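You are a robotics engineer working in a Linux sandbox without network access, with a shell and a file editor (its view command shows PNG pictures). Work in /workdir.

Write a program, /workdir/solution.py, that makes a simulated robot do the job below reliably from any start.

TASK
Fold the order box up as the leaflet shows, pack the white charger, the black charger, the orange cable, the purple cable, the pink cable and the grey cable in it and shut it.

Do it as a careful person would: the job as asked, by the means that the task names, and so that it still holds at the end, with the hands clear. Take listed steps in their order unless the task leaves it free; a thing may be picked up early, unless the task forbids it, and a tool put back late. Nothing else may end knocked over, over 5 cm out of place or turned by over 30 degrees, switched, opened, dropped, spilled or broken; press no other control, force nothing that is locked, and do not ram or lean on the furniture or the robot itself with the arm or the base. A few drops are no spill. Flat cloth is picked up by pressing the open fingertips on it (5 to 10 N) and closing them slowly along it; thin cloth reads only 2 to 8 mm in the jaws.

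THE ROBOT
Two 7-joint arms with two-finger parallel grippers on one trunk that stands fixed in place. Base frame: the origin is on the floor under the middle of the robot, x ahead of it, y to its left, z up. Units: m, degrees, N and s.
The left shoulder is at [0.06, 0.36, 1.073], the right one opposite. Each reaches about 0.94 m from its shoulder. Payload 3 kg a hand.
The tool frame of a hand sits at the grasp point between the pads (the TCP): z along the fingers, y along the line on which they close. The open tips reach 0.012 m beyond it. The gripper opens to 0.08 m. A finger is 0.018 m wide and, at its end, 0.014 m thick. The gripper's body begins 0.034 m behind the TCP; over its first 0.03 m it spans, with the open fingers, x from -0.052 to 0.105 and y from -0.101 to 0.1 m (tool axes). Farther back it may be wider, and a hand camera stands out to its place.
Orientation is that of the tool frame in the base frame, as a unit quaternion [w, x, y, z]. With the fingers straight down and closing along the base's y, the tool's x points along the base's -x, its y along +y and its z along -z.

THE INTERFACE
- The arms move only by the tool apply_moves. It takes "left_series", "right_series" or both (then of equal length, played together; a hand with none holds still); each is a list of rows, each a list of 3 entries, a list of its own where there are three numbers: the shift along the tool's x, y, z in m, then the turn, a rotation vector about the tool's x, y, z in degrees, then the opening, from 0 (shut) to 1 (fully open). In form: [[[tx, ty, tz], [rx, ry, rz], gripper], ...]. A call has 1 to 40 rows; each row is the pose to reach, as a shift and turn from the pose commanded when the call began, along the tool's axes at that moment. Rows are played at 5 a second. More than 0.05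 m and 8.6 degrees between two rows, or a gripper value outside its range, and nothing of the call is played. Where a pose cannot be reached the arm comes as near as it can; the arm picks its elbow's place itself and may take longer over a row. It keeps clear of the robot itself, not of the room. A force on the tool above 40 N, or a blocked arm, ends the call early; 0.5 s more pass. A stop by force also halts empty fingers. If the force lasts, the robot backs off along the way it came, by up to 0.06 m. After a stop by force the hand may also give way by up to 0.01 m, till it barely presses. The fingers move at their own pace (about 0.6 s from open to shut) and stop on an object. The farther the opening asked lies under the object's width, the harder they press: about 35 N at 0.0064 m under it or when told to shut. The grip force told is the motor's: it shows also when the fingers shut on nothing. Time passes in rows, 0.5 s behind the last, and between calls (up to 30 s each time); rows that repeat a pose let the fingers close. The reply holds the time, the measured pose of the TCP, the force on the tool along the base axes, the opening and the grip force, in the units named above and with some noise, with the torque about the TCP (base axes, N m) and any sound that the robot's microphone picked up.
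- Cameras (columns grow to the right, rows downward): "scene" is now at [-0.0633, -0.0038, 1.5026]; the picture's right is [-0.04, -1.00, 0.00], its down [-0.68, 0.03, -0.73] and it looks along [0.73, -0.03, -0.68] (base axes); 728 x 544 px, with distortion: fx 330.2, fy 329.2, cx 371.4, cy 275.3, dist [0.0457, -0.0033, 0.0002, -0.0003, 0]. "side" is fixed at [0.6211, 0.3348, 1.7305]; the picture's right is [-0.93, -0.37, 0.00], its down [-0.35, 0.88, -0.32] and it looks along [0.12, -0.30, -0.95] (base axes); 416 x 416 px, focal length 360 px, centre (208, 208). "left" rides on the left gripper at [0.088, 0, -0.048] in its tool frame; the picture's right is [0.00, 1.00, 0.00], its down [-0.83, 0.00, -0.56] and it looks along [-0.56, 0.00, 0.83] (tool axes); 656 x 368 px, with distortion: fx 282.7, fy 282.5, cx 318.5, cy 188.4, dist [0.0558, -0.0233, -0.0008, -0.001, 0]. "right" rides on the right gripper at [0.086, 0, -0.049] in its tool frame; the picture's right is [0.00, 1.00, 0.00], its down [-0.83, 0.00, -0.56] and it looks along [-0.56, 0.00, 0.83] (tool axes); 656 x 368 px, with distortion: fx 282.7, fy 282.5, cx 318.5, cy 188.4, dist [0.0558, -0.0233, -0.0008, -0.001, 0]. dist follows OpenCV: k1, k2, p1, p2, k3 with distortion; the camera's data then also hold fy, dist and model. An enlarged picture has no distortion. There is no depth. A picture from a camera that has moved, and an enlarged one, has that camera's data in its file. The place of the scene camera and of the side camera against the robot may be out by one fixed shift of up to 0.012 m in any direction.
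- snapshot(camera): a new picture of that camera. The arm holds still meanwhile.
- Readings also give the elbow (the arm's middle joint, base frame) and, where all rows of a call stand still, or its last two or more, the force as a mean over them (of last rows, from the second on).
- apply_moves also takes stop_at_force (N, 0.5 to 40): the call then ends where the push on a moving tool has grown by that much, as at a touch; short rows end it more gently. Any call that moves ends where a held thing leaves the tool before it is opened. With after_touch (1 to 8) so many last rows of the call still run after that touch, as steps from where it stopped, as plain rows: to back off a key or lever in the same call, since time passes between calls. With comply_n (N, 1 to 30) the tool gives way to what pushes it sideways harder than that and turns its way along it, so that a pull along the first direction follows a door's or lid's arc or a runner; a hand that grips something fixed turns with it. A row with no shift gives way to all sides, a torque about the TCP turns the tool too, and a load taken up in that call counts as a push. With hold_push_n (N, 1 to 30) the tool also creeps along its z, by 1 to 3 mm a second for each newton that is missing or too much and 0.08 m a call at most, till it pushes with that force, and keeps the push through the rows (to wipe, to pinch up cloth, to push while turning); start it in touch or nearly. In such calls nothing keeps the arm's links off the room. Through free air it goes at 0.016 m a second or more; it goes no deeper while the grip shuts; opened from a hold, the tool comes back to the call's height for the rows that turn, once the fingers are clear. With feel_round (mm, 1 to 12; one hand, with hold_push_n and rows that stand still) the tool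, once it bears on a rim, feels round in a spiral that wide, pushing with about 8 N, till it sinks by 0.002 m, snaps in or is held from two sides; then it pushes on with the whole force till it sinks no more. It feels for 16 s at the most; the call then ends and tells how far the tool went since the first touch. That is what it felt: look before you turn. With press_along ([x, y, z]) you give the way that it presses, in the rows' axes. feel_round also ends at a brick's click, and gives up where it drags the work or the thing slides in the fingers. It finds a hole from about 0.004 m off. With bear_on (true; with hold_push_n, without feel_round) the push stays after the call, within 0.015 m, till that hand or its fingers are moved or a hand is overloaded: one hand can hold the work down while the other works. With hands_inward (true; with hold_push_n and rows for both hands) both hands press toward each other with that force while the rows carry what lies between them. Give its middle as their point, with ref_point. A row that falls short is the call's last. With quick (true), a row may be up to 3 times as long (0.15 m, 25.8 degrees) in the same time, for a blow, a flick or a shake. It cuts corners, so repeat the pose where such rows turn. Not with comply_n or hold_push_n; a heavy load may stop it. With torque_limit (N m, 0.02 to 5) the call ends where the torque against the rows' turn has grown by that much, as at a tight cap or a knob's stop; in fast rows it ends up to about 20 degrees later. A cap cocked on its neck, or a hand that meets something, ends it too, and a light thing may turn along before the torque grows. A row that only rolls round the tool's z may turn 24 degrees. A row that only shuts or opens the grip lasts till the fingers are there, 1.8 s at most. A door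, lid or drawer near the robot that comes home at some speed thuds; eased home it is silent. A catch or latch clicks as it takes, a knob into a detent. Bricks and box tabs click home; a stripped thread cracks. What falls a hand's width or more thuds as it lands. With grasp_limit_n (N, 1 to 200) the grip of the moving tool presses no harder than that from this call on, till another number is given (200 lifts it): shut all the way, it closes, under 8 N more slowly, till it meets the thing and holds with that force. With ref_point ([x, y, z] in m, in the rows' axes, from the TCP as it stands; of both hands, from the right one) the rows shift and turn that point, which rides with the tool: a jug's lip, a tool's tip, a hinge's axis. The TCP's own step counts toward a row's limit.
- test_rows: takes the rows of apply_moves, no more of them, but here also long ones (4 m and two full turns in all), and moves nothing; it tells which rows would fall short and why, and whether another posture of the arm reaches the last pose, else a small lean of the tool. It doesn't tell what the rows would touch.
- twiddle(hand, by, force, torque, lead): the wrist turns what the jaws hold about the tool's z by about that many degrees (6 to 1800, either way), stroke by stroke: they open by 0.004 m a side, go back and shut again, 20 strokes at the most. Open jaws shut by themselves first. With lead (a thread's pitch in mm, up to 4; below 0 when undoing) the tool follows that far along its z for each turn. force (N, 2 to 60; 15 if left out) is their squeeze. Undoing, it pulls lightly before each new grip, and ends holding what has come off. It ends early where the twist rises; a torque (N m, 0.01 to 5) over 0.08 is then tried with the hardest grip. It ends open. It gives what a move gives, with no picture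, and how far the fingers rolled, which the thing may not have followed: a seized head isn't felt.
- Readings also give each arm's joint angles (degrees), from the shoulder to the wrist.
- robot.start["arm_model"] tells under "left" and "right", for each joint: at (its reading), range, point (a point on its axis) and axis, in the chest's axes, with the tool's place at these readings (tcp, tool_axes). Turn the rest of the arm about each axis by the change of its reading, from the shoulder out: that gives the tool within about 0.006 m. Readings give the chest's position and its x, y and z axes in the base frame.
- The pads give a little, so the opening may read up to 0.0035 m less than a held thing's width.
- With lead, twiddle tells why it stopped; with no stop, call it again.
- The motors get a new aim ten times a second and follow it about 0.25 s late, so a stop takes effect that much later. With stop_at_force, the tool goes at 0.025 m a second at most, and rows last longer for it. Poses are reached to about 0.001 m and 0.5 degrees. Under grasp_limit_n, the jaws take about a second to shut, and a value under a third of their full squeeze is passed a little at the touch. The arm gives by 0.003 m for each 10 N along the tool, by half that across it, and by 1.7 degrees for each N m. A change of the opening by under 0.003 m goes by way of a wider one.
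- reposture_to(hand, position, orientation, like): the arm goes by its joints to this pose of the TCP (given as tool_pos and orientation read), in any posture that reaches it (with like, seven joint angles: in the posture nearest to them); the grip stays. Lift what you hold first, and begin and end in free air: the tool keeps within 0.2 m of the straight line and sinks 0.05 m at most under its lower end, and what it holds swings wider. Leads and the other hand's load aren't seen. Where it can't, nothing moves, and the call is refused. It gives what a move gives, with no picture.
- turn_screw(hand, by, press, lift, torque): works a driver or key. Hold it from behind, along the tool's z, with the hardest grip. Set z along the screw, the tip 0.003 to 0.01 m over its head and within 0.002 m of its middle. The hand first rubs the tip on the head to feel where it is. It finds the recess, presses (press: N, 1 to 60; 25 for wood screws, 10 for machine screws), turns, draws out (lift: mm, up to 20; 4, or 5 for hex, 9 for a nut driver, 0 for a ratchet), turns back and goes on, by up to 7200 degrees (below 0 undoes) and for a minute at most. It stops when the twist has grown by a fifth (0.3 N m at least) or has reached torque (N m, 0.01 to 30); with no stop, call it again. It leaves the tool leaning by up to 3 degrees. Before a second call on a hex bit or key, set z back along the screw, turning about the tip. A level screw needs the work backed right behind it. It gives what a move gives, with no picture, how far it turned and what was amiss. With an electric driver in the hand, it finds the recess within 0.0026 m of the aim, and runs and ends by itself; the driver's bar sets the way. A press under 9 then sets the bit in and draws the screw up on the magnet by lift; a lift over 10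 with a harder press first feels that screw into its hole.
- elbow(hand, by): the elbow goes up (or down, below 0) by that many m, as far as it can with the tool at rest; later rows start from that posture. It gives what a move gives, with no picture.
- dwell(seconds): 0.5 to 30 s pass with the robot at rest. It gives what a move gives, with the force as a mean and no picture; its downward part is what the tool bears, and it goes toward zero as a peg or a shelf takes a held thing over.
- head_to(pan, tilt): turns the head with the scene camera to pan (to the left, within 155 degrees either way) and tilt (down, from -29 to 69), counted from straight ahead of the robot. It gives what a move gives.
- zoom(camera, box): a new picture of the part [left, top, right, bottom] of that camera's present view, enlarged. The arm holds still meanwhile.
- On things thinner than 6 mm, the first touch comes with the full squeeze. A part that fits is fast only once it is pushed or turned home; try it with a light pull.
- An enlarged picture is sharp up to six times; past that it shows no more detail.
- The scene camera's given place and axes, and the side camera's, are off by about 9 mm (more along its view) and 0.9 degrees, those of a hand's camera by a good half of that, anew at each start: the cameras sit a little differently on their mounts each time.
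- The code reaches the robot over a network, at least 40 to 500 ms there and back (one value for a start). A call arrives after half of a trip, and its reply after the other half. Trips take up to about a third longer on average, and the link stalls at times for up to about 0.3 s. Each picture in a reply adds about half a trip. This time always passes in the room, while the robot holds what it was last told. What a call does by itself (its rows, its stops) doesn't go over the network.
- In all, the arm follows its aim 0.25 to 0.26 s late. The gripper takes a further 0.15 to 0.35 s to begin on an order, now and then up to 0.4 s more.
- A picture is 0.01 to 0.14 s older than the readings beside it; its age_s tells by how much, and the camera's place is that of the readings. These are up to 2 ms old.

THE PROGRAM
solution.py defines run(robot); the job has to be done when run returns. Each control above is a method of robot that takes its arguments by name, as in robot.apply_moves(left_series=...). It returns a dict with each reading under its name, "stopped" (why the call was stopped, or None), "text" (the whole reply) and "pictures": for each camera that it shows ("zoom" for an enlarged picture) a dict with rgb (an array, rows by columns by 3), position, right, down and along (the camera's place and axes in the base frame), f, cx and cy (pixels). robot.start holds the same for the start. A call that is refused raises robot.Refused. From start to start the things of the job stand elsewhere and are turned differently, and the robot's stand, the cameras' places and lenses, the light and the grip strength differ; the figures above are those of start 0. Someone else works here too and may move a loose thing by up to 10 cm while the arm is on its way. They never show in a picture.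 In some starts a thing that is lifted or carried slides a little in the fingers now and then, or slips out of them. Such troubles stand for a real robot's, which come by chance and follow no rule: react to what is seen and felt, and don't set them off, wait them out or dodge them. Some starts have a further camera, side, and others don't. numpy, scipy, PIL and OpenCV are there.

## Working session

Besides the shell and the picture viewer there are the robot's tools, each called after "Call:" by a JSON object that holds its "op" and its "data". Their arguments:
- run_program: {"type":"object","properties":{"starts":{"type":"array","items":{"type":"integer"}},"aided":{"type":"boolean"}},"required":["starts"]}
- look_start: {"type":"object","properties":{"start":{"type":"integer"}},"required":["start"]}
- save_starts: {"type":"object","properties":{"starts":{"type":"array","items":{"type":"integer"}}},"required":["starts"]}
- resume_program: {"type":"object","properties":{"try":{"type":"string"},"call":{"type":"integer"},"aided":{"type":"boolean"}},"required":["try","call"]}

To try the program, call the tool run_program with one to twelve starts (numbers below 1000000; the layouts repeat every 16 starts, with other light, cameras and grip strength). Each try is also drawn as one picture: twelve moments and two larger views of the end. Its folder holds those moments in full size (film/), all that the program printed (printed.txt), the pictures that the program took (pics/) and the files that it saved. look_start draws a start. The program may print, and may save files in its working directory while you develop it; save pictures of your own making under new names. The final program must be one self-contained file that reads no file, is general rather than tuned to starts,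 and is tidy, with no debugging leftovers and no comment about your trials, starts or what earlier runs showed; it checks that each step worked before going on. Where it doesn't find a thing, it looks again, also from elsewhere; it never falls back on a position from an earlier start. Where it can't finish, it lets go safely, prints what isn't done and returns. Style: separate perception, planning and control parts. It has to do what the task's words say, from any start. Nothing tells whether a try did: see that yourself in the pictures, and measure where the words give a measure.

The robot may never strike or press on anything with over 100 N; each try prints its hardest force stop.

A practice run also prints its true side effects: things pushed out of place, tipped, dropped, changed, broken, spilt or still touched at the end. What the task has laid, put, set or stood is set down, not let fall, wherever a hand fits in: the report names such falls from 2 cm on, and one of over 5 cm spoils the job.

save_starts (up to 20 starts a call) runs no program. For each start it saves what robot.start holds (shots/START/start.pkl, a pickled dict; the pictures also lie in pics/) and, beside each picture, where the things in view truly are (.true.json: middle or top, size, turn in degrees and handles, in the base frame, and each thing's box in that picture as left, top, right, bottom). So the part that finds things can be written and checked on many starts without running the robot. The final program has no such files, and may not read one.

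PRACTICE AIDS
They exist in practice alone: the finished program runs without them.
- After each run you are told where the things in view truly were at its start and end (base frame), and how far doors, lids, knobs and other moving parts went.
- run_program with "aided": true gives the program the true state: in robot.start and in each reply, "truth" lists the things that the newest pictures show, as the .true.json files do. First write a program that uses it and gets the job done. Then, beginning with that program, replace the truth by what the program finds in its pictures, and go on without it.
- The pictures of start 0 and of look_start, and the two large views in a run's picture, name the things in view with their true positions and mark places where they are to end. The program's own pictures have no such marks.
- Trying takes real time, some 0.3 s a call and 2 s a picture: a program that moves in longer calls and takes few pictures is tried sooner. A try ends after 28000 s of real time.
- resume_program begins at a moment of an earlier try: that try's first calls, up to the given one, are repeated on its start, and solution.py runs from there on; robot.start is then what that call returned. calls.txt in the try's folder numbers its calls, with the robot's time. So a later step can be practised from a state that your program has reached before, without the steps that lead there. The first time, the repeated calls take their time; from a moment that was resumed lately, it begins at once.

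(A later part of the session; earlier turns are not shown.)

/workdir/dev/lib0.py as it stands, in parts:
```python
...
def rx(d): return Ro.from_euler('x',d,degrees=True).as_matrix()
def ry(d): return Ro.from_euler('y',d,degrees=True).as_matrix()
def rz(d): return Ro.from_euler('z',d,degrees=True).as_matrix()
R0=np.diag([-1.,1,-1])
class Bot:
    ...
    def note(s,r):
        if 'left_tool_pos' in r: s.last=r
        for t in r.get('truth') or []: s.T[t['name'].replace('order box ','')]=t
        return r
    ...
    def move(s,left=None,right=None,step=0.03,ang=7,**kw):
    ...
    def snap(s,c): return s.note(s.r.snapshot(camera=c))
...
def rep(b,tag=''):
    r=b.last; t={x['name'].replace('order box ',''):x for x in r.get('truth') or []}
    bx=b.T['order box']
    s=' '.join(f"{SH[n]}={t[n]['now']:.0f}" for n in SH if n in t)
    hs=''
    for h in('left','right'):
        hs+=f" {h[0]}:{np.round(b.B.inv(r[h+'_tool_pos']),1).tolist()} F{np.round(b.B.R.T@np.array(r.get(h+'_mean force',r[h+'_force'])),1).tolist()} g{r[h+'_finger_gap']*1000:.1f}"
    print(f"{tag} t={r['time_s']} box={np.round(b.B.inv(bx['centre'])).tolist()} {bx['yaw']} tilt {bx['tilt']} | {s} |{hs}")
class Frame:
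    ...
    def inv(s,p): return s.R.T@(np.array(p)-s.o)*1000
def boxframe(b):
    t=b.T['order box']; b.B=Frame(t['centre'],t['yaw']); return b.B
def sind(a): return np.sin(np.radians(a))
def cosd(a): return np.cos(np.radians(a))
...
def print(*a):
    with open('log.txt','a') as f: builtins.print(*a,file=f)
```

```bash
cd /workdir && cat $(ls -d runs/* | tail -1)/log.txt
```

```text
 t=5.7 box=[0.0, 0.0, 1.0] 8.0 tilt 0 | LS=0 RS=0 LFE=-0 LBE=0 RBE=0 FW=-0 BW=-0 LID=0 | l:[0.6, 72.8, 33.2] F[0.4, 0.1, -0.0] g80.1 r:[-109.2, -44.9, 33.8] F[0.2, -0.1, -0.2] g80.0
 t=8.3 box=[1.0, -1.0, 1.0] 8.0 tilt 0 | LS=0 RS=0 LFE=-0 LBE=0 RBE=0 FW=-0 BW=0 LID=-0 | l:[1.1, 75.4, 15.2] F[-4.6, 1.4, 16.0] g80.0 r:[-107.9, -45.0, 14.9] F[-0.6, 0.4, 1.9] g80.0
x-142 t=10.1 box=[1.0, -1.0, 1.0] 8.0 tilt 0 | LS=0 RS=0 LFE=-0 LBE=0 RBE=0 FW=-0 WT=-0 BW=0 | l:[1.1, 75.4, 15.2] F[-4.4, 1.4, 15.7] g80.0 r:[-103.7, -45.6, 15.3] F[-0.1, -0.3, -0.0] g80.0
x-140 t=11.7 box=[1.0, -1.0, 1.0] 8.0 tilt 0 | LS=0 RS=0 LFE=-0 LBE=0 RBE=0 FW=-0 WT=-0 BW=0 | l:[1.2, 75.4, 15.2] F[-3.9, 1.2, 15.8] g80.0 r:[-101.2, -44.4, 14.9] F[-0.5, -0.5, 1.2] g80.0
x-139 t=13.0 box=[1.0, -1.0, 1.0] 8.0 tilt 0 | LS=0 RS=0 LFE=-0 LBE=0 RBE=0 FW=-0 WT=-0 BW=0 | l:[1.3, 75.4, 15.2] F[-4.0, 1.2, 16.0] g80.0 r:[-100.6, -44.6, 14.9] F[-1.1, 0.7, 0.7] g80.0
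a10 t=15.0 box=[2.0, -1.0, 1.0] 8.0 tilt 0 | LS=2 RS=0 LFE=-0 LBE=0 RBE=0 FW=-0 WT=-0 BW=0 | l:[1.8, 75.1, 15.2] F[-2.0, 0.6, 14.9] g80.0 r:[-99.4, -45.4, 24.0] F[-0.4, 0.2, -0.1] g80.0
a20 t=17.0 box=[2.0, -1.0, 1.0] 8.0 tilt 0 | LS=2 RS=0 LFE=-0 LBE=0 RBE=0 FW=-0 BW=0 LID=-0 | l:[1.9, 75.1, 15.2] F[-2.1, 0.5, 14.8] g80.0 r:[-98.5, -46.2, 35.3] F[-0.0, -0.1, -0.2] g80.0
a30 t=18.9 box=[2.0, -1.0, 1.0] 8.0 tilt 0 | LS=2 RS=0 LFE=-0 LBE=0 RBE=0 FW=-0 BW=0 LID=-0 | l:[1.9, 75.1, 15.2] F[-2.1, 0.3, 14.7] g80.0 r:[-96.2, -45.2, 44.3] F[0.1, 0.2, -0.0] g80.0
a45 t=20.9 box=[2.0, -1.0, 1.0] 8.0 tilt 0 | LS=1 RS=0 LFE=-0 LBE=0 RBE=0 FW=-0 BW=0 LID=-0 | l:[1.9, 75.1, 15.2] F[-2.0, 0.8, 14.7] g80.0 r:[-89.6, -46.0, 56.2] F[-0.0, -0.1, 0.0] g80.0
a60 t=22.9 box=[2.0, -1.0, 1.0] 8.0 tilt 0 | LS=1 RS=0 LFE=-0 LBE=0 RBE=0 FW=-0 BW=0 LID=-0 | l:[1.9, 75.1, 15.2] F[-1.9, 0.6, 15.0] g80.0 r:[-82.0, -45.3, 67.0] F[0.0, -0.2, 0.2] g80.0
 t=24.3 box=[2.0, -1.0, 1.0] 8.0 tilt 0 | LS=1 RS=0 LFE=-0 LBE=0 RBE=0 FW=-0 BW=0 LID=-0 | l:[1.9, 75.1, 15.2] F[-1.9, 1.4, 15.6] g80.0 r:[-111.7, -45.5, 43.5] F[0.1, 0.4, -0.3] g80.0
x-105 t=28.1 box=[2.0, -1.0, 1.0] 8.0 tilt 0 | LS=1 RS=0 LFE=-0 LBE=0 RBE=0 FW=-0 WT=-0 BW=0 | l:[1.9, 75.1, 15.2] F[-1.8, 0.5, 14.6] g80.0 r:[-65.7, -45.3, 39.5] F[-0.2, -0.2, -0.2] g80.0
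 t=29.6 box=[2.0, -1.0, 1.0] 8.0 tilt 0 | LS=1 RS=0 LFE=-0 LBE=0 RBE=0 FW=-0 BW=0 LID=-0 | l:[2.0, 75.1, 15.2] F[-1.9, -0.2, 15.2] g80.0 r:[-112.3, -45.2, 42.0] F[0.1, 0.2, -0.7] g80.0
x-93 t=33.8 box=[2.0, -1.0, 1.0] 8.0 tilt 0 | LS=1 RS=0 LFE=-0 LBE=0 RBE=0 FW=-0 WT=-0 BW=0 | l:[2.0, 75.1, 15.2] F[-1.6, 0.7, 14.9] g80.0 r:[-55.6, -45.1, 39.1] F[0.1, 0.0, 0.0] g80.0
 t=35.1 box=[2.0, -1.0, 1.0] 8.0 tilt 0 | LS=1 RS=0 LFE=-0 LBE=0 RBE=0 FW=-0 BW=0 LID=-0 | l:[2.0, 75.1, 15.2] F[-0.4, 1.4, 13.2] g80.0 r:[-112.9, -46.1, 43.2] F[-0.2, 0.3, -0.7] g80.0
x-83 t=39.8 box=[2.0, -1.0, 1.0] 8.0 tilt 0 | LS=1 LFE=-0 LBE=0 RBE=0 FW=-0 WT=-0 IW=-0 BW=0 | l:[2.0, 75.1, 15.2] F[-1.5, 0.4, 14.7] g80.0 r:[-44.4, -44.5, 39.0] F[0.2, -0.1, 0.1] g80.0
 t=41.4 box=[2.0, -1.0, 1.0] 8.0 tilt 0 | LS=1 RS=0 LFE=-0 LBE=0 RBE=0 FW=-0 BW=0 LID=-0 | l:[2.1, 75.0, 15.2] F[-0.8, 0.2, 14.5] g80.0 r:[-113.3, -45.0, 44.5] F[-0.1, 0.3, 0.0] g80.0
x-73 t=46.3 box=[2.0, -1.0, 1.0] 8.0 tilt 0 | LS=1 LFE=-0 LBE=0 RBE=0 FW=-0 WT=-0 IW=-0 BW=0 | l:[2.1, 75.0, 15.2] F[-1.3, 0.2, 14.7] g80.0 r:[-33.8, -45.5, 38.8] F[0.2, -0.2, 0.0] g80.0
 t=48.0 box=[2.0, -1.0, 1.0] 8.0 tilt 0 | LS=1 RS=0 LFE=-0 LBE=0 RBE=0 FW=-0 BW=0 LID=-0 | l:[2.1, 75.0, 15.2] F[-1.3, 0.6, 14.4] g80.1 r:[-109.3, -45.1, 45.5] F[0.1, -0.2, -0.1] g80.0
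 t=53.6 box=[2.0, -1.0, 1.0] 8.0 tilt 0 | LS=1 RS=0 LFE=-0 LBE=0 RBE=0 FW=-0 BW=0 LID=-0 | l:[2.1, 75.0, 15.2] F[-1.1, 0.3, 14.6] g80.1 r:[-109.6, -45.0, 45.8] F[0.0, 0.1, -0.2] g80.0
 t=59.2 box=[2.0, -1.0, 1.0] 8.0 tilt 0 | LS=1 RS=0 LFE=-0 LBE=0 RBE=0 FW=-0 BW=0 LID=-0 | l:[2.2, 75.0, 15.2] F[-1.0, 0.2, 14.6] g80.1 r:[-109.6, -45.0, 45.8] F[-0.0, 0.1, 0.0] g80.0
 t=64.8 box=[2.0, -1.0, 1.0] 8.0 tilt 0 | LS=1 RS=0 LFE=-0 LBE=0 RBE=0 FW=-0 BW=0 LID=-0 | l:[2.2, 75.0, 15.2] F[-1.1, 0.1, 14.5] g80.1 r:[-109.6, -45.0, 45.8] F[-0.1, -0.1, 0.0] g80.0
```

```bash
cd /workdir && cat > dev/e2.py <<'EOF'
W=[(None,None,None)]
def run(robot):
    b=Bot(robot); B=boxframe(b)
    RL=B.R@rz(-90)@R0
    def pad(x,y,z,t,g=1):
        R=ry(-t); p=np.array([x,y,z])+R@np.array([40*g,0,12.2])
        return (B(*p),B.R@R@rz(90)@R0,g)
    Y=-42
    b.move(left=[(B(0,72,150),RL,1)],right=[pad(-147,Y,100,3)])
    b.snap('left'); b.snap('right')
    b.move(left=[(B(0,72,35),RL,1)]*3,right=[pad(-147,Y,20,3)]*3); rep(b)
    b.move(left=[(B(0,72,2),RL,1)]*3,right=[pad(-147,Y,0.3,3)]*3,step=0.003); rep(b)
    for x in range(-141,-125,1):
        r=b.move(right=[pad(x,Y,0.5,3)]*4,step=0.002); rep(b,f'x{x}')
        if (B.R.T@r['right_mean force'])[0]<-7: break
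    def arc(a,r=-91.5-x): return pad(-91.5-r*cosd(a),Y,0.5+r*sind(a),3+a*0.5)
    for a0,a1 in((0,3),(3,6),(6,10),(10,20),(20,30),(30,45)):
        b.move(right=[arc(a) for a in np.linspace(a0,a1,3)]+[arc(a1)]*2); rep(b,f'a{a1}')
    b.snap('left'); b.snap('right')
    b.move(right=[pad(-150,Y,30,3)]); rep(b)
    if b.T['left side']['now']<5: return
    for x in (-105,-93,-83,-73):
        b.move(right=[pad(-150,Y,4,3),pad(-135,Y,4,3),pad(-110,Y,25,3),pad(x,Y,25,3)]+W*5,step=0.008); rep(b,f'x{x}')
        b.move(right=[pad(-150,Y,30,3)],step=0.015); rep(b)
    for i in range(3):
        b.note(robot.dwell(seconds=5)); rep(b)
EOF
cat dev/lib0.py dev/e2.py > solution.py
```

```text
(no output)
```

Call:
{"op": "run_program", "data": {"starts": [2], "aided": true}}

```text
start 2: the program ran to its end; ended at 30 s after 20 calls; force stops 0; side effects: order box is still touched; picture: runs/008_start2/film.png
truly, at the start (base frame, m): order box middle [0.726, 0.013, 0.741], turned 8.0 degrees; white charger middle [0.91, -0.201, 0.752], turned -64.0 degrees; order box inside top [0.725, 0.014, 0.743], turned 8.0 degrees; black charger middle [0.62, -0.296, 0.752], turned -2.0 degrees; orange cable middle [0.661, -0.453, 0.749], turned -118.0 degrees; purple cable middle [0.867, -0.306, 0.749], turned -79.0 degrees; pink cable middle [0.776, -0.293, 0.749], turned 168.0 degrees; grey cable middle [0.639, -0.378, 0.749], turned 163.0 degrees; order box left back ear middle [0.595, 0.106, 0.741], turned to 0.0 degrees (shut 90.0, open 0.0); order box left side middle [0.61, -0.004, 0.741], turned to 0.0 degrees (shut 90.0, open 0.0); order box left lid wing middle [0.589, 0.217, 0.741], turned to 0.0 degrees (shut 90.0, open 0.0); order box left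 front ear middle [0.626, -0.115, 0.741], turned to -0.0 degrees (shut 90.0, open 0.0); order box back wall middle [0.71, 0.123, 0.741], turned to -0.0 degrees (shut 90.0, open 0.0); order box lid middle [0.695, 0.229, 0.741], turned to 0.0 degrees (shut 90.0, open 0.0); order box inner wall middle [0.75, -0.154, 0.741], turned to -0.0 degrees (shut 90.0, open 0.0); order box front wall middle [0.742, -0.098, 0.741], turned to -0.0 degrees (shut 90.0, open 0.0)
truly, at the end (base frame, m): order box middle [0.729, 0.012, 0.741], turned 8.0 degrees; white charger middle [0.91, -0.201, 0.752], turned -64.0 degrees; order box inside top [0.729, 0.014, 0.743], turned 8.0 degrees; black charger middle [0.62, -0.296, 0.752], turned -2.0 degrees; orange cable middle [0.661, -0.453, 0.749], turned -118.0 degrees; purple cable middle [0.867, -0.306, 0.749], turned -79.0 degrees; pink cable middle [0.776, -0.293, 0.749], turned 168.0 degrees; grey cable middle [0.639, -0.378, 0.749], turned 163.0 degrees; order box back wall middle [0.713, 0.123, 0.741], turned to 0.1 degrees (shut 90.0, open 0.0); order box left side middle [0.614, -0.005, 0.742], turned to 1.2 degrees (shut 90.0, open 0.0); order box left front ear middle [0.631, -0.116, 0.742], turned to -0.0 degrees (shut 90.0, open 0.0); order box right back ear middle [0.828, 0.139, 0.742], turned to 0.1 degrees (shut 90.0, open 0.0); order box left back ear middle [0.598, 0.105, 0.742], turned to 0.1 degrees (shut 90.0, open 0.0); order box right side middle [0.845, 0.029, 0.742], turned to 0.1 degrees (shut 90.0, open 0.0); order box front wall middle [0.746, -0.099, 0.742], turned to -0.0 degrees (shut 90.0, open 0.0); order box lid middle [0.697, 0.228, 0.742], turned to -0.1 degrees (shut 90.0, open 0.0)
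truly, parts that move: order box left back ear turns from 90 (shut) to 0 (open) degrees: 0 at the start, 0 to 0.1 on the way, 0.1 at the end; order box left side turns from 90 (shut) to 0 (open) degrees: 0 at the start, 0 to 3.1 on the way, 1.2 at the end; order box left lid wing turns from 90 (shut) to 0 (open) degrees: 0 at the start, 0 to 0 on the way, 0 at the end; order box left front ear turns from 90 (shut) to 0 (open) degrees: -0 at the start, -0 to -0 on the way, -0 at the end; order box back wall turns from 90 (shut) to 0 (open) degrees: -0 at the start, -0 to 0.2 on the way, 0.1 at the end; order box lid turns from 90 (shut) to 0 (open) degrees: 0 at the start, -0.1 to 0 on the way, -0.1 at the end; order box inner wall turns from 90 (shut) to 0 (open) degrees: -0 at the start, -0 to -0 on the way, -0 at the end; order box front wall turns from 90 (shut) to 0 (open) degrees: -0 at the start, -0 to -0 on the way, -0 at the end
```

```bash
cd /workdir && cat $(ls -d runs/* | tail -1)/log.txt
```

```text
 t=5.6 box=[0.0, 0.0, 1.0] 8.0 tilt 0 | LS=0 RS=0 LFE=-0 LBE=0 RBE=0 FW=-0 WT=-0 BW=-0 | l:[0.6, 69.1, 32.9] F[-0.1, -0.2, -0.3] g80.1 r:[-109.0, -41.6, 34.1] F[0.1, -0.1, -0.4] g80.0
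 t=9.0 box=[1.0, -1.0, 1.0] 8.0 tilt 0 | LS=0 RS=0 LFE=-0 LBE=0 RBE=0 FW=-0 BW=0 LID=-0 | l:[1.5, 71.3, 14.9] F[-7.5, 5.5, 24.0] g80.1 r:[-108.6, -42.7, 15.2] F[0.3, 0.5, 1.4] g80.0
x-141 t=10.9 box=[1.0, -1.0, 1.0] 8.0 tilt 0 | LS=0 RS=0 LFE=-0 LBE=0 RBE=0 FW=-0 WT=-0 BW=0 | l:[1.6, 71.2, 14.9] F[-5.4, 4.3, 23.1] g80.1 r:[-101.9, -41.7, 15.4] F[-0.3, -0.2, 0.1] g80.2
x-140 t=13.1 box=[1.0, -1.0, 1.0] 8.0 tilt 0 | LS=0 RS=0 LFE=-0 LBE=0 RBE=0 FW=-0 WT=-0 BW=0 | l:[1.7, 71.2, 14.9] F[-5.3, 4.0, 23.1] g80.1 r:[-100.7, -41.9, 14.9] F[-0.3, 0.0, 0.9] g80.2
x-139 t=14.4 box=[1.0, -1.0, 1.0] 8.0 tilt 0 | LS=0 RS=0 LFE=-0 LBE=0 RBE=0 FW=-0 WT=-0 BW=0 | l:[1.8, 71.1, 14.9] F[-4.2, 3.7, 22.8] g80.1 r:[-100.4, -41.9, 14.8] F[-3.8, 0.6, 2.4] g80.2
x-138 t=15.8 box=[1.0, -1.0, 1.0] 8.0 tilt 0 | LS=0 RS=0 LFE=-0 LBE=0 RBE=0 FW=-0 WT=-0 BW=0 | l:[1.9, 71.0, 14.9] F[-4.3, 3.4, 22.5] g80.1 r:[-100.3, -41.8, 14.7] F[-3.5, -1.9, 2.5] g80.2
x-137 t=17.2 box=[2.0, -1.0, 1.0] 8.0 tilt 0 | LS=0 RS=0 LFE=-0 LBE=0 RBE=0 FW=-0 WT=-0 BW=0 | l:[2.0, 71.0, 14.9] F[-4.0, 3.4, 22.3] g80.1 r:[-100.4, -41.7, 14.8] F[-5.6, -1.4, 3.0] g80.2
x-136 t=18.5 box=[2.0, -1.0, 1.0] 8.0 tilt 0 | LS=0 RS=0 LFE=-0 LBE=0 RBE=0 FW=-0 WT=-0 BW=0 | l:[2.5, 71.4, 14.9] F[-2.8, 2.8, 21.9] g80.1 r:[-99.7, -41.9, 14.7] F[-7.3, -1.5, 3.4] g80.2
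a3 t=20.1 box=[3.0, -1.0, 1.0] 8.0 tilt 0 | LS=0 RS=0 LFE=-0 LBE=0 RBE=0 FW=-0 WT=-0 BW=0 | l:[3.0, 71.1, 15.0] F[-0.9, 2.1, 21.9] g80.1 r:[-99.2, -42.7, 16.1] F[-6.2, -0.6, 0.4] g80.2
a6 t=21.7 box=[3.0, -1.0, 1.0] 9.0 tilt 0 | LS=3 RS=0 LFE=-0 LBE=0 RBE=0 FW=-0 WT=-0 BW=0 | l:[3.3, 71.0, 15.0] F[0.0, 1.7, 21.5] g80.1 r:[-99.2, -43.0, 19.6] F[-4.1, -0.4, -0.9] g80.2
a10 t=23.3 box=[3.0, -1.0, 1.0] 9.0 tilt 0 | LS=1 RS=0 LFE=-0 LBE=0 RBE=0 FW=-0 WT=-0 BW=0 | l:[3.3, 70.9, 15.0] F[-0.5, 2.0, 21.5] g80.1 r:[-97.5, -42.8, 25.1] F[0.3, 0.0, 0.5] g80.2
a20 t=24.8 box=[3.0, -1.0, 1.0] 9.0 tilt 0 | LS=1 RS=0 LFE=-0 LBE=0 RBE=0 FW=-0 WT=-0 BW=0 | l:[3.3, 70.9, 15.0] F[-0.3, 2.0, 21.6] g80.1 r:[-96.1, -43.1, 35.8] F[-0.3, -0.2, -0.0] g80.2
a30 t=26.4 box=[3.0, -1.0, 1.0] 9.0 tilt 0 | LS=1 RS=0 LFE=-0 LBE=0 RBE=0 FW=-0 BW=0 LID=-0 | l:[3.3, 70.9, 15.0] F[0.0, 1.5, 21.6] g80.1 r:[-96.0, -42.2, 45.0] F[0.5, 0.1, -0.3] g80.2
a45 t=28.0 box=[3.0, -1.0, 1.0] 9.0 tilt 0 | LS=1 RS=0 LFE=-0 LBE=0 RBE=0 FW=-0 BW=0 LID=-0 | l:[3.3, 70.9, 15.0] F[0.0, 2.0, 21.7] g80.1 r:[-92.7, -42.3, 58.5] F[-0.1, -0.3, 0.2] g80.2
 t=29.6 box=[3.0, -1.0, 1.0] 8.0 tilt 0 | LS=1 RS=0 LFE=-0 LBE=0 RBE=0 FW=-0 BW=0 LID=-0 | l:[3.3, 70.9, 15.0] F[-0.3, 2.5, 21.9] g80.1 r:[-112.2, -41.7, 42.9] F[0.5, 0.0, 0.7] g80.2
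```

```bash
cd /workdir && python3 -c "
from PIL import Image, ImageOps
import numpy as np
def g(im): return Image.fromarray((255*(np.array(im.convert('RGB'))/255.)**0.5).astype('uint8'))
a=Image.open('runs/004_start0/pics/019_zoom.png').crop((80,165,200,275)).resize((600,550),Image.BICUBIC)
b=Image.open('runs/004_start0/pics/007_left.png').crop((100,255,220,365)).resize((600,550),Image.BICUBIC)
W=Image.new('RGB',(1200,550));W.paste(g(a),(0,0));W.paste(g(b),(600,0));W.save('pics/a.png')"
```

```text
(no output)
```

View /workdir/pics/a.png

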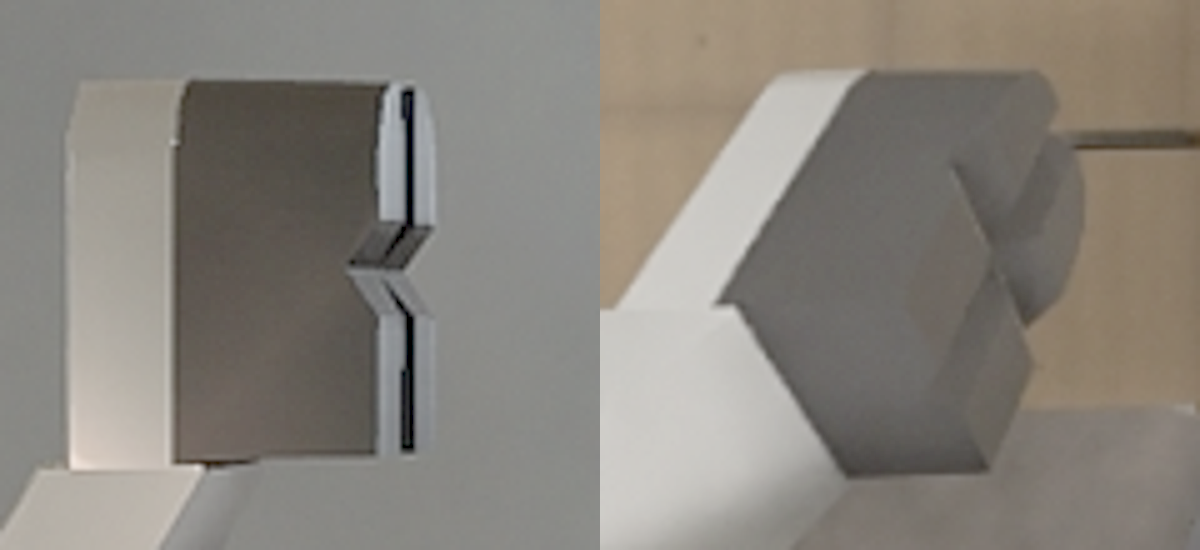

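```bash
cd /workdir && cat > dev/e2.py <<'EOF'
W=[(None,None,None)]
def run(robot):
    b=Bot(robot); B=boxframe(b)
    RL=B.R@rz(-90)@R0
    def pad(x,y,z,t,off=40):
        R=ry(-t); p=np.array([x,y,z])+R@np.array([off,0,12.2])
        return (B(*p),B.R@R@rz(90)@R0,1 if off>0 else 0)
    def st(tag):
        r=b.last; print(tag,'LS',b.T['left side']['now'],'edge',np.round(B.inv(b.T['left side']['centre'])[0]-25,1),np.round(B.inv(r['right_tool_pos']),1),np.round(B.R.T@r.get('right_mean force',r['right_force']),1))
    Y=-42
    b.move(left=[(B(0,72,150),RL,1)],right=[pad(-147,Y,100,3)])
    b.snap('left'); b.snap('right')
    b.move(left=[(B(0,72,35),RL,1)]*3,right=[pad(-147,Y,20,3)]*3); rep(b)
    b.move(left=[(B(0,72,2),RL,1)]*3,step=0.003); rep(b)
    for off,t,pre,step,inw in((40,2.2,3,0.05,2),(40,2.2,6,0.05,2),(-14,0,3,0.05,2),(-14,0,6,0.05,2),(-14,-5,6,0.05,2),(-14,-20,6,0.05,2),(-14,0,6,0.002,2),(-14,0,10,0.05,4),(40,2.2,10,0.05,4)):
        print('trial',off,t,pre,step,inw)
        e=B.inv(b.T['left side']['centre'])[0]-25
        b.move(right=[pad(e+8,Y,15,t,off)]+W*2,step=0.01)
        b.move(right=[pad(e+8,Y,2,t,off)]+W*2+[pad(e+8,Y,10,t,off),pad(e-5,Y,10,t,off),pad(e-5,Y,-0.5,t,off),pad(e+pre,Y,-0.5,t,off)]+W*3,step=0.003); st('pre')
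        b.move(right=[pad(e+pre+inw,Y,8,t,off)],step=step); st('up')
        b.move(right=W*3); st('wait')
        b.move(right=W*10); st('wait')
        b.move(right=[pad(e-10,Y,8,t,off),pad(e-10,Y,15,t,off)]); st('off')
EOF
cat dev/lib0.py dev/e2.py > solution.py
```

```text
(no output)
```

Call:
{"op": "run_program", "data": {"starts": [2], "aided": true}}

```text
start 2: the program ran to its end; ended at 126 s after 59 calls; force stops 1, the hardest at 40 N; side effects: order box is still touched; picture: runs/009_start2/film.png
truly, at the start (base frame, m): order box middle [0.726, 0.013, 0.741], turned 8.0 degrees; white charger middle [0.91, -0.201, 0.752], turned -64.0 degrees; order box inside top [0.725, 0.014, 0.743], turned 8.0 degrees; black charger middle [0.62, -0.296, 0.752], turned -2.0 degrees; orange cable middle [0.661, -0.453, 0.749], turned -118.0 degrees; purple cable middle [0.867, -0.306, 0.749], turned -79.0 degrees; pink cable middle [0.776, -0.293, 0.749], turned 168.0 degrees; grey cable middle [0.639, -0.378, 0.749], turned 163.0 degrees; order box left back ear middle [0.595, 0.106, 0.741], turned to 0.0 degrees (shut 90.0, open 0.0); order box left side middle [0.61, -0.004, 0.741], turned to 0.0 degrees (shut 90.0, open 0.0); order box left lid wing middle [0.589, 0.217, 0.741], turned to 0.0 degrees (shut 90.0, open 0.0); order box left front ear middle [0.626, -0.115, 0.741], turned to -0.0 degrees (shut 90.0, open 0.0); order box back wall middle [0.71, 0.123, 0.741], turned to -0.0 degrees (shut 90.0, open 0.0); order box lid middle [0.695, 0.229, 0.741], turned to 0.0 degrees (shut 90.0, open 0.0); order box inner wall middle [0.75, -0.154, 0.741], turned to -0.0 degrees (shut 90.0, open 0.0); order box front wall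 middle [0.742, -0.098, 0.741], turned to -0.0 degrees (shut 90.0, open 0.0)
truly, at the end (base frame, m): order box middle [0.775, 0.027, 0.741], turned 15.0 degrees; white charger middle [0.91, -0.201, 0.752], turned -64.0 degrees; order box inside top [0.774, 0.029, 0.743], turned 15.0 degrees; black charger middle [0.62, -0.296, 0.752], turned -2.0 degrees; orange cable middle [0.661, -0.453, 0.749], turned -118.0 degrees; purple cable middle [0.867, -0.306, 0.749], turned -79.0 degrees; pink cable middle [0.776, -0.293, 0.749], turned 168.0 degrees; grey cable middle [0.639, -0.378, 0.749], turned 163.0 degrees; order box left side middle [0.662, -0.002, 0.742], turned to 1.2 degrees (shut 90.0, open 0.0); order box back wall middle [0.746, 0.136, 0.741], turned to 0.0 degrees (shut 90.0, open 0.0); order box left front ear middle [0.69, -0.111, 0.742], turned to 0.1 degrees (shut 90.0, open 0.0); order box left back ear middle [0.634, 0.106, 0.742], turned to 0.4 degrees (shut 90.0, open 0.0); order box front wall middle [0.803, -0.081, 0.742], turned to 0.0 degrees (shut 90.0, open 0.0); order box lid middle [0.719, 0.239, 0.742], turned to -0.0 degrees (shut 90.0, open 0.0); order box right back ear middle [0.859, 0.165, 0.742], turned to 0.8 degrees (shut 90.0, open 0.0); order box wall top middle [0.81, -0.108, 0.742], turned to -0.0 degrees (shut 90.0, open 0.0)
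truly, parts that move: order box left back ear turns from 90 (shut) to 0 (open) degrees: 0 at the start, 0 to 0.4 on the way, 0.4 at the end; order box left side turns from 90 (shut) to 0 (open) degrees: 0 at the start, 0 to 6.3 on the way, 1.2 at the end; order box left lid wing turns from 90 (shut) to 0 (open) degrees: 0 at the start, 0 to 0 on the way, 0 at the end; order box left front ear turns from 90 (shut) to 0 (open) degrees: -0 at the start, -0 to 0.1 on the way, 0.1 at the end; order box back wall turns from 90 (shut) to 0 (open) degrees: -0 at the start, -0 to 0.8 on the way, 0 at the end; order box lid turns from 90 (shut) to 0 (open) degrees: 0 at the start, -0.2 to 0 on the way, -0 at the end; order box inner wall turns from 90 (shut) to 0 (open) degrees: -0 at the start, -0 to -0 on the way, -0 at the end; order box front wall turns from 90 (shut) to 0 (open) degrees: -0 at the start, -0 to -0 on the way, 0 at the end
```

```bash
cd /workdir && cat $(ls -d runs/* | tail -1)/log.txt
```

```text
 t=5.6 box=[0.0, 0.0, 1.0] 8.0 tilt 0 | LS=0 RS=0 LFE=-0 LBE=0 RBE=0 FW=-0 WT=-0 BW=-0 | l:[0.6, 69.1, 32.9] F[-0.1, -0.2, -0.3] g80.1 r:[-109.0, -41.6, 34.1] F[0.1, -0.1, -0.4] g80.0
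 t=9.0 box=[1.0, -1.0, 1.0] 8.0 tilt 0 | LS=0 RS=0 LFE=-0 LBE=0 RBE=0 FW=-0 BW=0 LID=-0 | l:[1.5, 71.3, 14.9] F[-7.4, 5.4, 23.8] g80.1 r:[-109.6, -41.5, 34.4] F[0.3, 0.3, -0.0] g80.0
trial 40 2.2 3 0.05 2
pre LS 0.1 edge -140.3 [-100.4  -41.7   14.4] [-2.8 -0.4  2.2]
up LS 6.0 edge -139.4 [-99.4 -42.   19.9] [-4.1 -0.7 -1.2]
wait LS 1.0 edge -139.4 [-97.9 -41.   21.5] [ 0.3 -0.2  0.1]
wait LS 1.0 edge -139.4 [-97.9 -41.   21.5] [-0.1  0.1  0.1]
off LS 1.0 edge -139.4 [-112.6  -41.8   27.7] [0.5 0.3 0.1]
trial 40 2.2 6 0.05 2
pre LS 0.0 edge -138.4 [-97.5 -41.8  14.1] [-9.5 -2.   2.7]
up LS 5.6 edge -136.4 [-95.8 -42.7  18.8] [-10.   -1.3  -1. ]
wait LS 6.0 edge -136.4 [-95.6 -42.9  19.3] [-8.6 -1.7 -1.1]
wait LS 6.0 edge -136.4 [-95.5 -42.9  19.3] [-7.4 -1.8 -1.5]
off LS 0.8 edge -136.4 [-111.3  -43.1   28.2] [-0.4 -0.5 -0.4]
trial -14 0 3 0.05 2
pre LS 0.1 edge -136.4 [-149.5  -42.    12.3] [-1.2  0.5  2.2]
up LS 6.3 edge -136.4 [-148.3  -42.3   17.9] [-5.  -0.9 -2.4]
wait LS 6.3 edge -136.4 [-148.2  -42.4   17.9] [-5.1 -0.3 -1.7]
wait LS 6.3 edge -136.4 [-148.1  -42.4   17.9] [-5.4 -0.6 -1.6]
off LS 0.7 edge -136.6 [-161.5  -42.2   25.5] [-0.7  0.3 -0.5]
trial -14 0 6 0.05 2
   STOP stopped in row 22 (right hand): the force on the tool passed its limit at 40 N (the readings are from after th
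pre LS 0.1 edge -134.5 [-154.7  -41.8   13. ] [-1.6 -0.6  0.4]
up LS 0.0 edge -134.5 [-141.4  -41.6   18.4] [0.3 0.2 0. ]
wait LS 0.0 edge -134.5 [-141.5  -41.5   18.5] [-0.  -0.4  0. ]
wait LS 0.0 edge -134.5 [-141.5  -41.5   18.5] [0.1 0.1 0. ]
off LS 0.0 edge -134.5 [-158.7  -41.7   25.4] [-1.2 -1.1  0.1]
trial -14 -5 6 0.05 2
pre LS 0.0 edge -130.5 [-141.5  -41.9   13.5] [-6.1  0.3  6.4]
up LS 0.2 edge -127.7 [-138.4  -42.7   20.1] [0.6 0.1 0.2]
wait LS 0.2 edge -127.7 [-138.5  -42.3   20.5] [-0.2  0.3 -0. ]
wait LS 0.2 edge -127.7 [-138.5  -42.3   20.5] [ 0.1 -0.1 -0. ]
off LS 0.2 edge -127.7 [-156.   -42.8   27. ] [ 0.4 -1.4 -0.6]
trial -14 -20 6 0.05 2
pre LS -0.0 edge -123.6 [-131.4  -41.2   16.2] [-5.  -0.8  5.3]
up LS 1.0 edge -122.6 [-128.4  -41.3   23.6] [-0.2  0.1 -0.8]
wait LS 1.0 edge -122.6 [-128.4  -41.3   23.6] [-0.2  0.1 -0. ]
wait LS 1.0 edge -122.6 [-128.4  -41.3   23.6] [ 0.2 -0.3 -0. ]
off LS 1.0 edge -122.6 [-146.2  -42.5   30.8] [-0.4  0.2  0.3]
trial -14 0 6 0.002 2
pre LS -0.0 edge -118.5 [-129.8  -42.2   12.2] [-6.7 -1.4  6.3]
up LS 0.9 edge -115.5 [-127.2  -42.    20.4] [0.4 0.2 1. ]
wait LS 0.9 edge -115.5 [-127.6  -42.1   20. ] [-0.  -0.1 -0.1]
wait LS 0.9 edge -115.5 [-127.6  -42.1   20.1] [-0.2  0.1 -0. ]
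off LS 0.9 edge -115.5 [-145.   -40.9   26.3] [-0.1 -0.2  1. ]
trial -14 0 10 0.05 4
pre LS 0.1 edge -106.3 [-118.1  -41.6   12.4] [-5.7 -1.2  4.4]
up LS 5.3 edge -102.3 [-113.4  -42.6   18.9] [-1.4 -1.2 -1.2]
wait LS 5.3 edge -102.3 [-113.4  -42.3   19.4] [-2.1 -0.9 -1.7]
wait LS 5.3 edge -102.3 [-113.4  -42.3   19.3] [-2.3 -0.7 -1.6]
off LS 0.5 edge -102.3 [-137.2  -41.    26.6] [0.9 0.1 0.4]
trial 40 2.2 10 0.05 4
pre LS -0.0 edge -95.4 [-52.4 -41.6  14. ] [-6.  -0.5  6.1]
up LS 1.2 edge -90.5 [-46.8 -42.8  20.6] [ 0.3 -0.5 -0.4]
wait LS 1.2 edge -90.5 [-47.  -42.8  20.5] [0.  0.2 0.3]
wait LS 1.2 edge -90.5 [-47.  -42.8  20.5] [-0.1  0.1  0.1]
off LS 1.2 edge -90.5 [-72.6 -42.4  27.1] [-0.3 -0.3  0.4]
```

```bash
cd /workdir && cat > dev/e2.py <<'EOF'
W=[(None,None,None)]
def run(robot):
    b=Bot(robot); B=boxframe(b)
    RL=B.R@rx(-15)@rz(-90)@R0
    def pad(x,y,z,t,off=-14.3):
        R=ry(-t); p=np.array([x,y,z])+R@np.array([off,0,12.2])
        return (b.B(*p),b.B.R@R@rz(90)@R0,1 if off>0 else 0)
    def st(tag):
        r=b.last; print(tag,'LS',b.T['left side']['now'],'edge',np.round(b.B.inv(b.T['left side']['pivot'])[0]-50,1),b.T['order box']['yaw'],b.T['order box']['tilt'],np.round(b.B.inv(r['right_tool_pos']),1),np.round(B.R.T@r.get('right_mean force',r['right_force']),1))
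    Y=-10
    b.move(left=[(B(35,60,150),RL,1)],right=[pad(-147,Y,100,0)])
    b.snap('left'); b.snap('right')
    b.move(left=[(B(35,60,35),RL,1)]*3,right=[pad(-147,Y,20,0)]*3); rep(b)
    b.move(left=[(B(35,60,3),RL,1)]*3,step=0.003); rep(b)
    for k,(z,pre,step,inw) in enumerate(((0.3,2,0.05,2),(0.3,2,0.002,2),(0.3,1,0.05,2),(0.3,3,0.002,1),(0.3,2,0.001,2),(0.3,2,0.05,2),(0.3,2,0.05,2),(0.3,2,0.05,2))):
        print('trial',z,pre,step,inw); boxframe(b); e=-141.5; t=0
        b.move(right=[pad(e+8,Y,10,t)]+W*2,step=0.01)
        b.move(right=[pad(e+8,Y,2,t)]+W*2+[pad(e+8,Y,8,t),pad(e-3,Y,8,t),pad(e-3,Y,z,t),W[0],pad(e+pre,Y,z,t)]+W*3,step=0.003); st('pre')
        b.move(right=[pad(e+pre+inw,Y,8,t)],step=step); st('up')
        b.move(right=W*3); st('wait')
        if k>=5 and b.T['left side']['now']>4: break
        b.move(right=[pad(e-10,Y,8,t),pad(e-10,Y,15,t)]); st('off')
    def arc(a,r=46): return pad(-91.5-r*cosd(a),Y,0.5+r*sind(a)*(1-a/300),0)
    for a0,a1 in((10,15),(15,20),(20,30),(30,45),(45,60)):
        b.move(right=[arc(a) for a in np.linspace(a0,a1,3)]+[arc(a1)]*5); st(f'a{a1}')
    b.move(right=[pad(-135,Y,10,0),pad(-150,Y,10,0)],step=0.01); st('off')
    for x in (-105,-93,-83,-73,-63):
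        b.move(right=[pad(-145,Y,4,0),pad(-135,Y,4,0),pad(-110,Y,25,0),pad(x,Y,25,0)]+W*5,step=0.008); st(f'x{x}')
        b.move(right=[pad(-145,Y,25,0)],step=0.015); st('off')
    for i in range(3):
        b.note(robot.dwell(seconds=10)); st('dwell')
EOF
cat dev/lib0.py dev/e2.py > solution.py
```

```text
(no output)
```

Call:
{"op": "run_program", "data": {"starts": [2], "aided": true}}

```text
start 2: the program ran to its end; ended at 126 s after 53 calls; force stops 4, the hardest at 40 N; side effects: order box is still touched; picture: runs/010_start2/film.png
truly, at the start (base frame, m): order box middle [0.726, 0.013, 0.741], turned 8.0 degrees; white charger middle [0.91, -0.201, 0.752], turned -64.0 degrees; order box inside top [0.725, 0.014, 0.743], turned 8.0 degrees; black charger middle [0.62, -0.296, 0.752], turned -2.0 degrees; orange cable middle [0.661, -0.453, 0.749], turned -118.0 degrees; purple cable middle [0.867, -0.306, 0.749], turned -79.0 degrees; pink cable middle [0.776, -0.293, 0.749], turned 168.0 degrees; grey cable middle [0.639, -0.378, 0.749], turned 163.0 degrees; order box left back ear middle [0.595, 0.106, 0.741], turned to 0.0 degrees (shut 90.0, open 0.0); order box left side middle [0.61, -0.004, 0.741], turned to 0.0 degrees (shut 90.0, open 0.0); order box left lid wing middle [0.589, 0.217, 0.741], turned to 0.0 degrees (shut 90.0, open 0.0); order box left front ear middle [0.626, -0.115, 0.741], turned to -0.0 degrees (shut 90.0, open 0.0); order box back wall middle [0.71, 0.123, 0.741], turned to -0.0 degrees (shut 90.0, open 0.0); order box lid middle [0.695, 0.229, 0.741], turned to 0.0 degrees (shut 90.0, open 0.0); order box inner wall middle [0.75, -0.154, 0.741], turned to -0.0 degrees (shut 90.0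, open 0.0); order box front wall middle [0.742, -0.098, 0.741], turned to -0.0 degrees (shut 90.0, open 0.0)
truly, at the end (base frame, m): order box middle [0.753, 0.02, 0.741], turned 13.0 degrees; white charger middle [0.91, -0.201, 0.752], turned -64.0 degrees; order box inside top [0.753, 0.022, 0.743], turned 13.0 degrees; black charger middle [0.62, -0.296, 0.752], turned -2.0 degrees; orange cable middle [0.661, -0.453, 0.749], turned -118.0 degrees; purple cable middle [0.867, -0.306, 0.749], turned -79.0 degrees; pink cable middle [0.776, -0.293, 0.749], turned 168.0 degrees; grey cable middle [0.639, -0.378, 0.749], turned 163.0 degrees; order box back wall middle [0.728, 0.129, 0.741], turned to 0.0 degrees (shut 90.0, open 0.0); order box left side middle [0.639, -0.006, 0.742], turned to 0.6 degrees (shut 90.0, open 0.0); order box right side middle [0.867, 0.047, 0.742], turned to 0.8 degrees (shut 90.0, open 0.0); order box right back ear middle [0.842, 0.155, 0.742], turned to 1.3 degrees (shut 90.0, open 0.0); order box left front ear middle [0.665, -0.115, 0.742], turned to 0.1 degrees (shut 90.0, open 0.0); order box left back ear middle [0.615, 0.103, 0.742], turned to 0.1 degrees (shut 90.0, open 0.0); order box lid middle [0.704, 0.233, 0.741], turned to -0.0 degrees (shut 90.0, open 0.0); order box front wall middle [0.778, -0.088, 0.742], turned to 0.0 degrees (shut 90.0, open 0.0)
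truly, parts that move: order box left back ear turns from 90 (shut) to 0 (open) degrees: 0 at the start, 0 to 0.1 on the way, 0.1 at the end; order box left side turns from 90 (shut) to 0 (open) degrees: 0 at the start, 0 to 13.5 on the way, 0.6 at the end; order box left lid wing turns from 90 (shut) to 0 (open) degrees: 0 at the start, 0 to 0 on the way, 0 at the end; order box left front ear turns from 90 (shut) to 0 (open) degrees: -0 at the start, -0 to 0.1 on the way, 0.1 at the end; order box back wall turns from 90 (shut) to 0 (open) degrees: -0 at the start, -0 to 1.3 on the way, 0 at the end; order box lid turns from 90 (shut) to 0 (open) degrees: 0 at the start, -0.1 to 0 on the way, -0 at the end; order box inner wall turns from 90 (shut) to 0 (open) degrees: -0 at the start, -0 to -0 on the way, -0 at the end; order box front wall turns from 90 (shut) to 0 (open) degrees: -0 at the start, -0 to -0 on the way, 0 at the end
```

```bash
cd /workdir && cat $(ls -d runs/* | tail -1)/log.txt
```

```text
 t=6.9 box=[0.0, 0.0, 1.0] 8.0 tilt 0 | LS=0 RS=0 LFE=-0 LBE=0 RBE=0 FW=-0 BW=-0 LID=0 | l:[32.6, 59.3, 37.5] F[0.2, 0.2, -0.3] g80.1 r:[-160.8, -9.3, 33.2] F[0.0, 0.1, -0.1] g0.1
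 t=10.1 box=[1.0, -1.0, 1.0] 8.0 tilt 0 | LS=0 RS=0 LFE=-0 LBE=0 RBE=0 FW=-0 BW=0 LID=-0 | l:[36.4, 58.9, 16.7] F[-9.2, 2.6, 24.1] g80.1 r:[-161.3, -9.2, 33.7] F[0.1, 0.0, -0.2] g0.1
trial 0.3 2 0.05 2
pre LS 0.0 edge -140.9 8.0 0 [-154.1  -10.2   13.3] [-0.  -0.1  0.2]
up LS 5.8 edge -139.9 8.0 0 [-152.7   -9.9   19.8] [-3.2 -0.8 -2. ]
wait LS 5.8 edge -139.9 8.0 0 [-152.5  -10.    19.8] [-2.2 -0.8 -1.6]
off LS 0.7 edge -139.9 8.0 0 [-165.9   -9.9   25.6] [-0.3 -0.3 -0.2]
trial 0.3 2 0.002 2
   STOP stopped in row 19 (right hand): the force on the tool passed its limit at 40 N (the readings are from after th
pre LS -0.0 edge -136.8 9.0 0 [-156.3  -10.8   12.5] [-0.7 -0.3  0.1]
up LS 0.0 edge -134.7 9.0 0 [-151.2  -10.    20.2] [ 0.8 -0.2 -0.1]
wait LS 0.0 edge -134.7 9.0 0 [-151.4  -10.    19.9] [-0.1  0.1  0.1]
off LS 0.0 edge -134.7 9.0 0 [-165.4   -9.2   26.1] [-0.7  0.1 -0.3]
trial 0.3 1 0.05 2
pre LS -0.0 edge -141.2 9.0 0 [-155.3   -9.4   12.4] [-2.4  0.1  3.2]
up LS 0.9 edge -140.3 10.0 0 [-153.6  -10.3   19.6] [ 0.5  0.2 -0.4]
wait LS 0.9 edge -140.3 10.0 0 [-153.7  -10.3   19.5] [ 0.   0.  -0.1]
off LS 0.9 edge -140.3 10.0 0 [-164.5  -10.2   25.7] [ 0.8 -1.  -0.5]
trial 0.3 3 0.002 1
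pre LS 0.1 edge -139.3 10.0 0 [-153.   -10.    12.4] [-2.8 -1.6  0.8]
up LS 5.0 edge -138.1 10.0 1 [-151.4   -9.9   18.2] [-3.5 -0.9 -1.8]
wait LS 5.1 edge -138.1 10.0 1 [-151.4   -9.9   18.3] [-2.8 -1.1 -1.5]
off LS 0.6 edge -138.1 10.0 0 [-164.8   -8.7   25.5] [ 0.4 -0.1 -0.7]
trial 0.3 2 0.001 2
pre LS -0.0 edge -141.6 10.0 0 [-155.    -9.3   12.1] [-5.3 -0.8  4.5]
up LS 5.9 edge -139.4 11.0 0 [-152.8   -9.8   18.2] [-3.   0.3 -1.2]
wait LS 5.9 edge -139.4 11.0 0 [-152.8   -9.8   18.1] [-2.7 -1.1 -1.4]
off LS 0.4 edge -139.6 11.0 0 [-165.1   -8.5   25.8] [-0.  -0.1  0.3]
trial 0.3 2 0.05 2
pre LS 0.0 edge -141.6 11.0 0 [-155.3   -8.5   12.2] [-4.5 -0.9  2.6]
up LS 4.8 edge -139.6 11.0 0 [-153.1   -9.4   17.3] [-3.5 -0.6 -1.6]
wait LS 5.0 edge -139.6 11.0 0 [-153.1   -9.4   17.8] [-2.7 -0.6 -1.5]
a15 LS 7.8 edge -137.7 11.0 1 [-150.6   -9.8   21.9] [-3.5 -0.6 -2.3]
a20 LS 9.8 edge -136.7 12.0 1 [-149.   -10.2   25. ] [-4.4 -1.5 -2.3]
a30 LS 13.5 edge -135.7 12.0 2 [-146.8  -10.5   30.5] [-5.8 -1.9 -3. ]
a45 LS 0.6 edge -130.8 13.0 0 [-137.2   -9.5   39.6] [-0.  -0.1  0.1]
   txt: ['right hand out of reach, approached as far as the arm can: row 2 (row 2: the arm would meet the other arm; short by 0.004 m and 0.0 degrees)']
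a60 LS 0.6 edge -130.8 13.0 0 [-136.3  -10.3   39.5] [ 0.1  0.1 -0.1]
off LS 0.6 edge -130.8 13.0 0 [-170.7   -8.9   18.1] [ 0.8 -0.8  0.2]
   STOP stopped in row 3 (right hand): the force on the tool passed its limit at 40 N (the readings are from after the
x-105 LS 0.6 edge -130.8 13.0 0 [-167.2  -10.    12. ] [1.1 0.9 0.5]
off LS 0.6 edge -130.8 13.0 0 [-158.3   -9.5   38. ] [-0.2 -0.5 -0.2]
   txt: ['right hand out of reach, approached as far as the arm can: row 8 (row 8: the arm would meet the other arm; short by 0.005 m and 0.0 degrees)']
x-93 LS 0.6 edge -130.8 13.0 0 [-136.7   -8.8   26. ] [0.  0.3 0.5]
off LS 0.6 edge -130.8 13.0 0 [-189.9  -10.4   25.3] [ 0.6  0.2 -0.1]
   STOP stopped in row 7 (right hand): the force on the tool passed its limit at 40 N (the readings are from after the
x-83 LS 0.6 edge -130.8 13.0 0 [-179.9   -8.9   12.3] [-0.2  0.3  1.1]
off LS 0.6 edge -130.8 13.0 0 [-159.1   -8.5   37.3] [ 0.5 -0.7 -0.7]
   txt: ['right hand out of reach, approached as far as the arm can: row 9 (row 9: the arm would meet the other arm; short by 0.01 m and 0.0 degrees)']
x-73 LS 0.6 edge -129.8 13.0 0 [-136.7   -8.3   26.8] [0.7 0.5 0.3]
off LS 0.6 edge -129.8 13.0 0 [-207.9   -8.5   27. ] [-0.3  0.   0.5]
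   STOP stopped in row 7 (right hand): the force on the tool passed its limit at 40 N (the readings are from after the
x-63 LS 0.6 edge -129.8 13.0 0 [-202.2   -7.9   12.3] [ 0.3 -1.2  2.1]
off LS 0.6 edge -129.8 13.0 0 [-160.9  -10.2   37. ] [ 0.1  0.4 -0.4]
dwell LS 0.6 edge -129.8 13.0 0 [-161.   -10.4   36.9] [ 0.  -0.   0.1]
dwell LS 0.6 edge -129.8 13.0 0 [-161.   -10.4   36.9] [-0.1 -0.  -0.1]
dwell LS 0.6 edge -129.8 13.0 0 [-161.   -10.4   36.9] [ 0.1 -0.   0. ]
```

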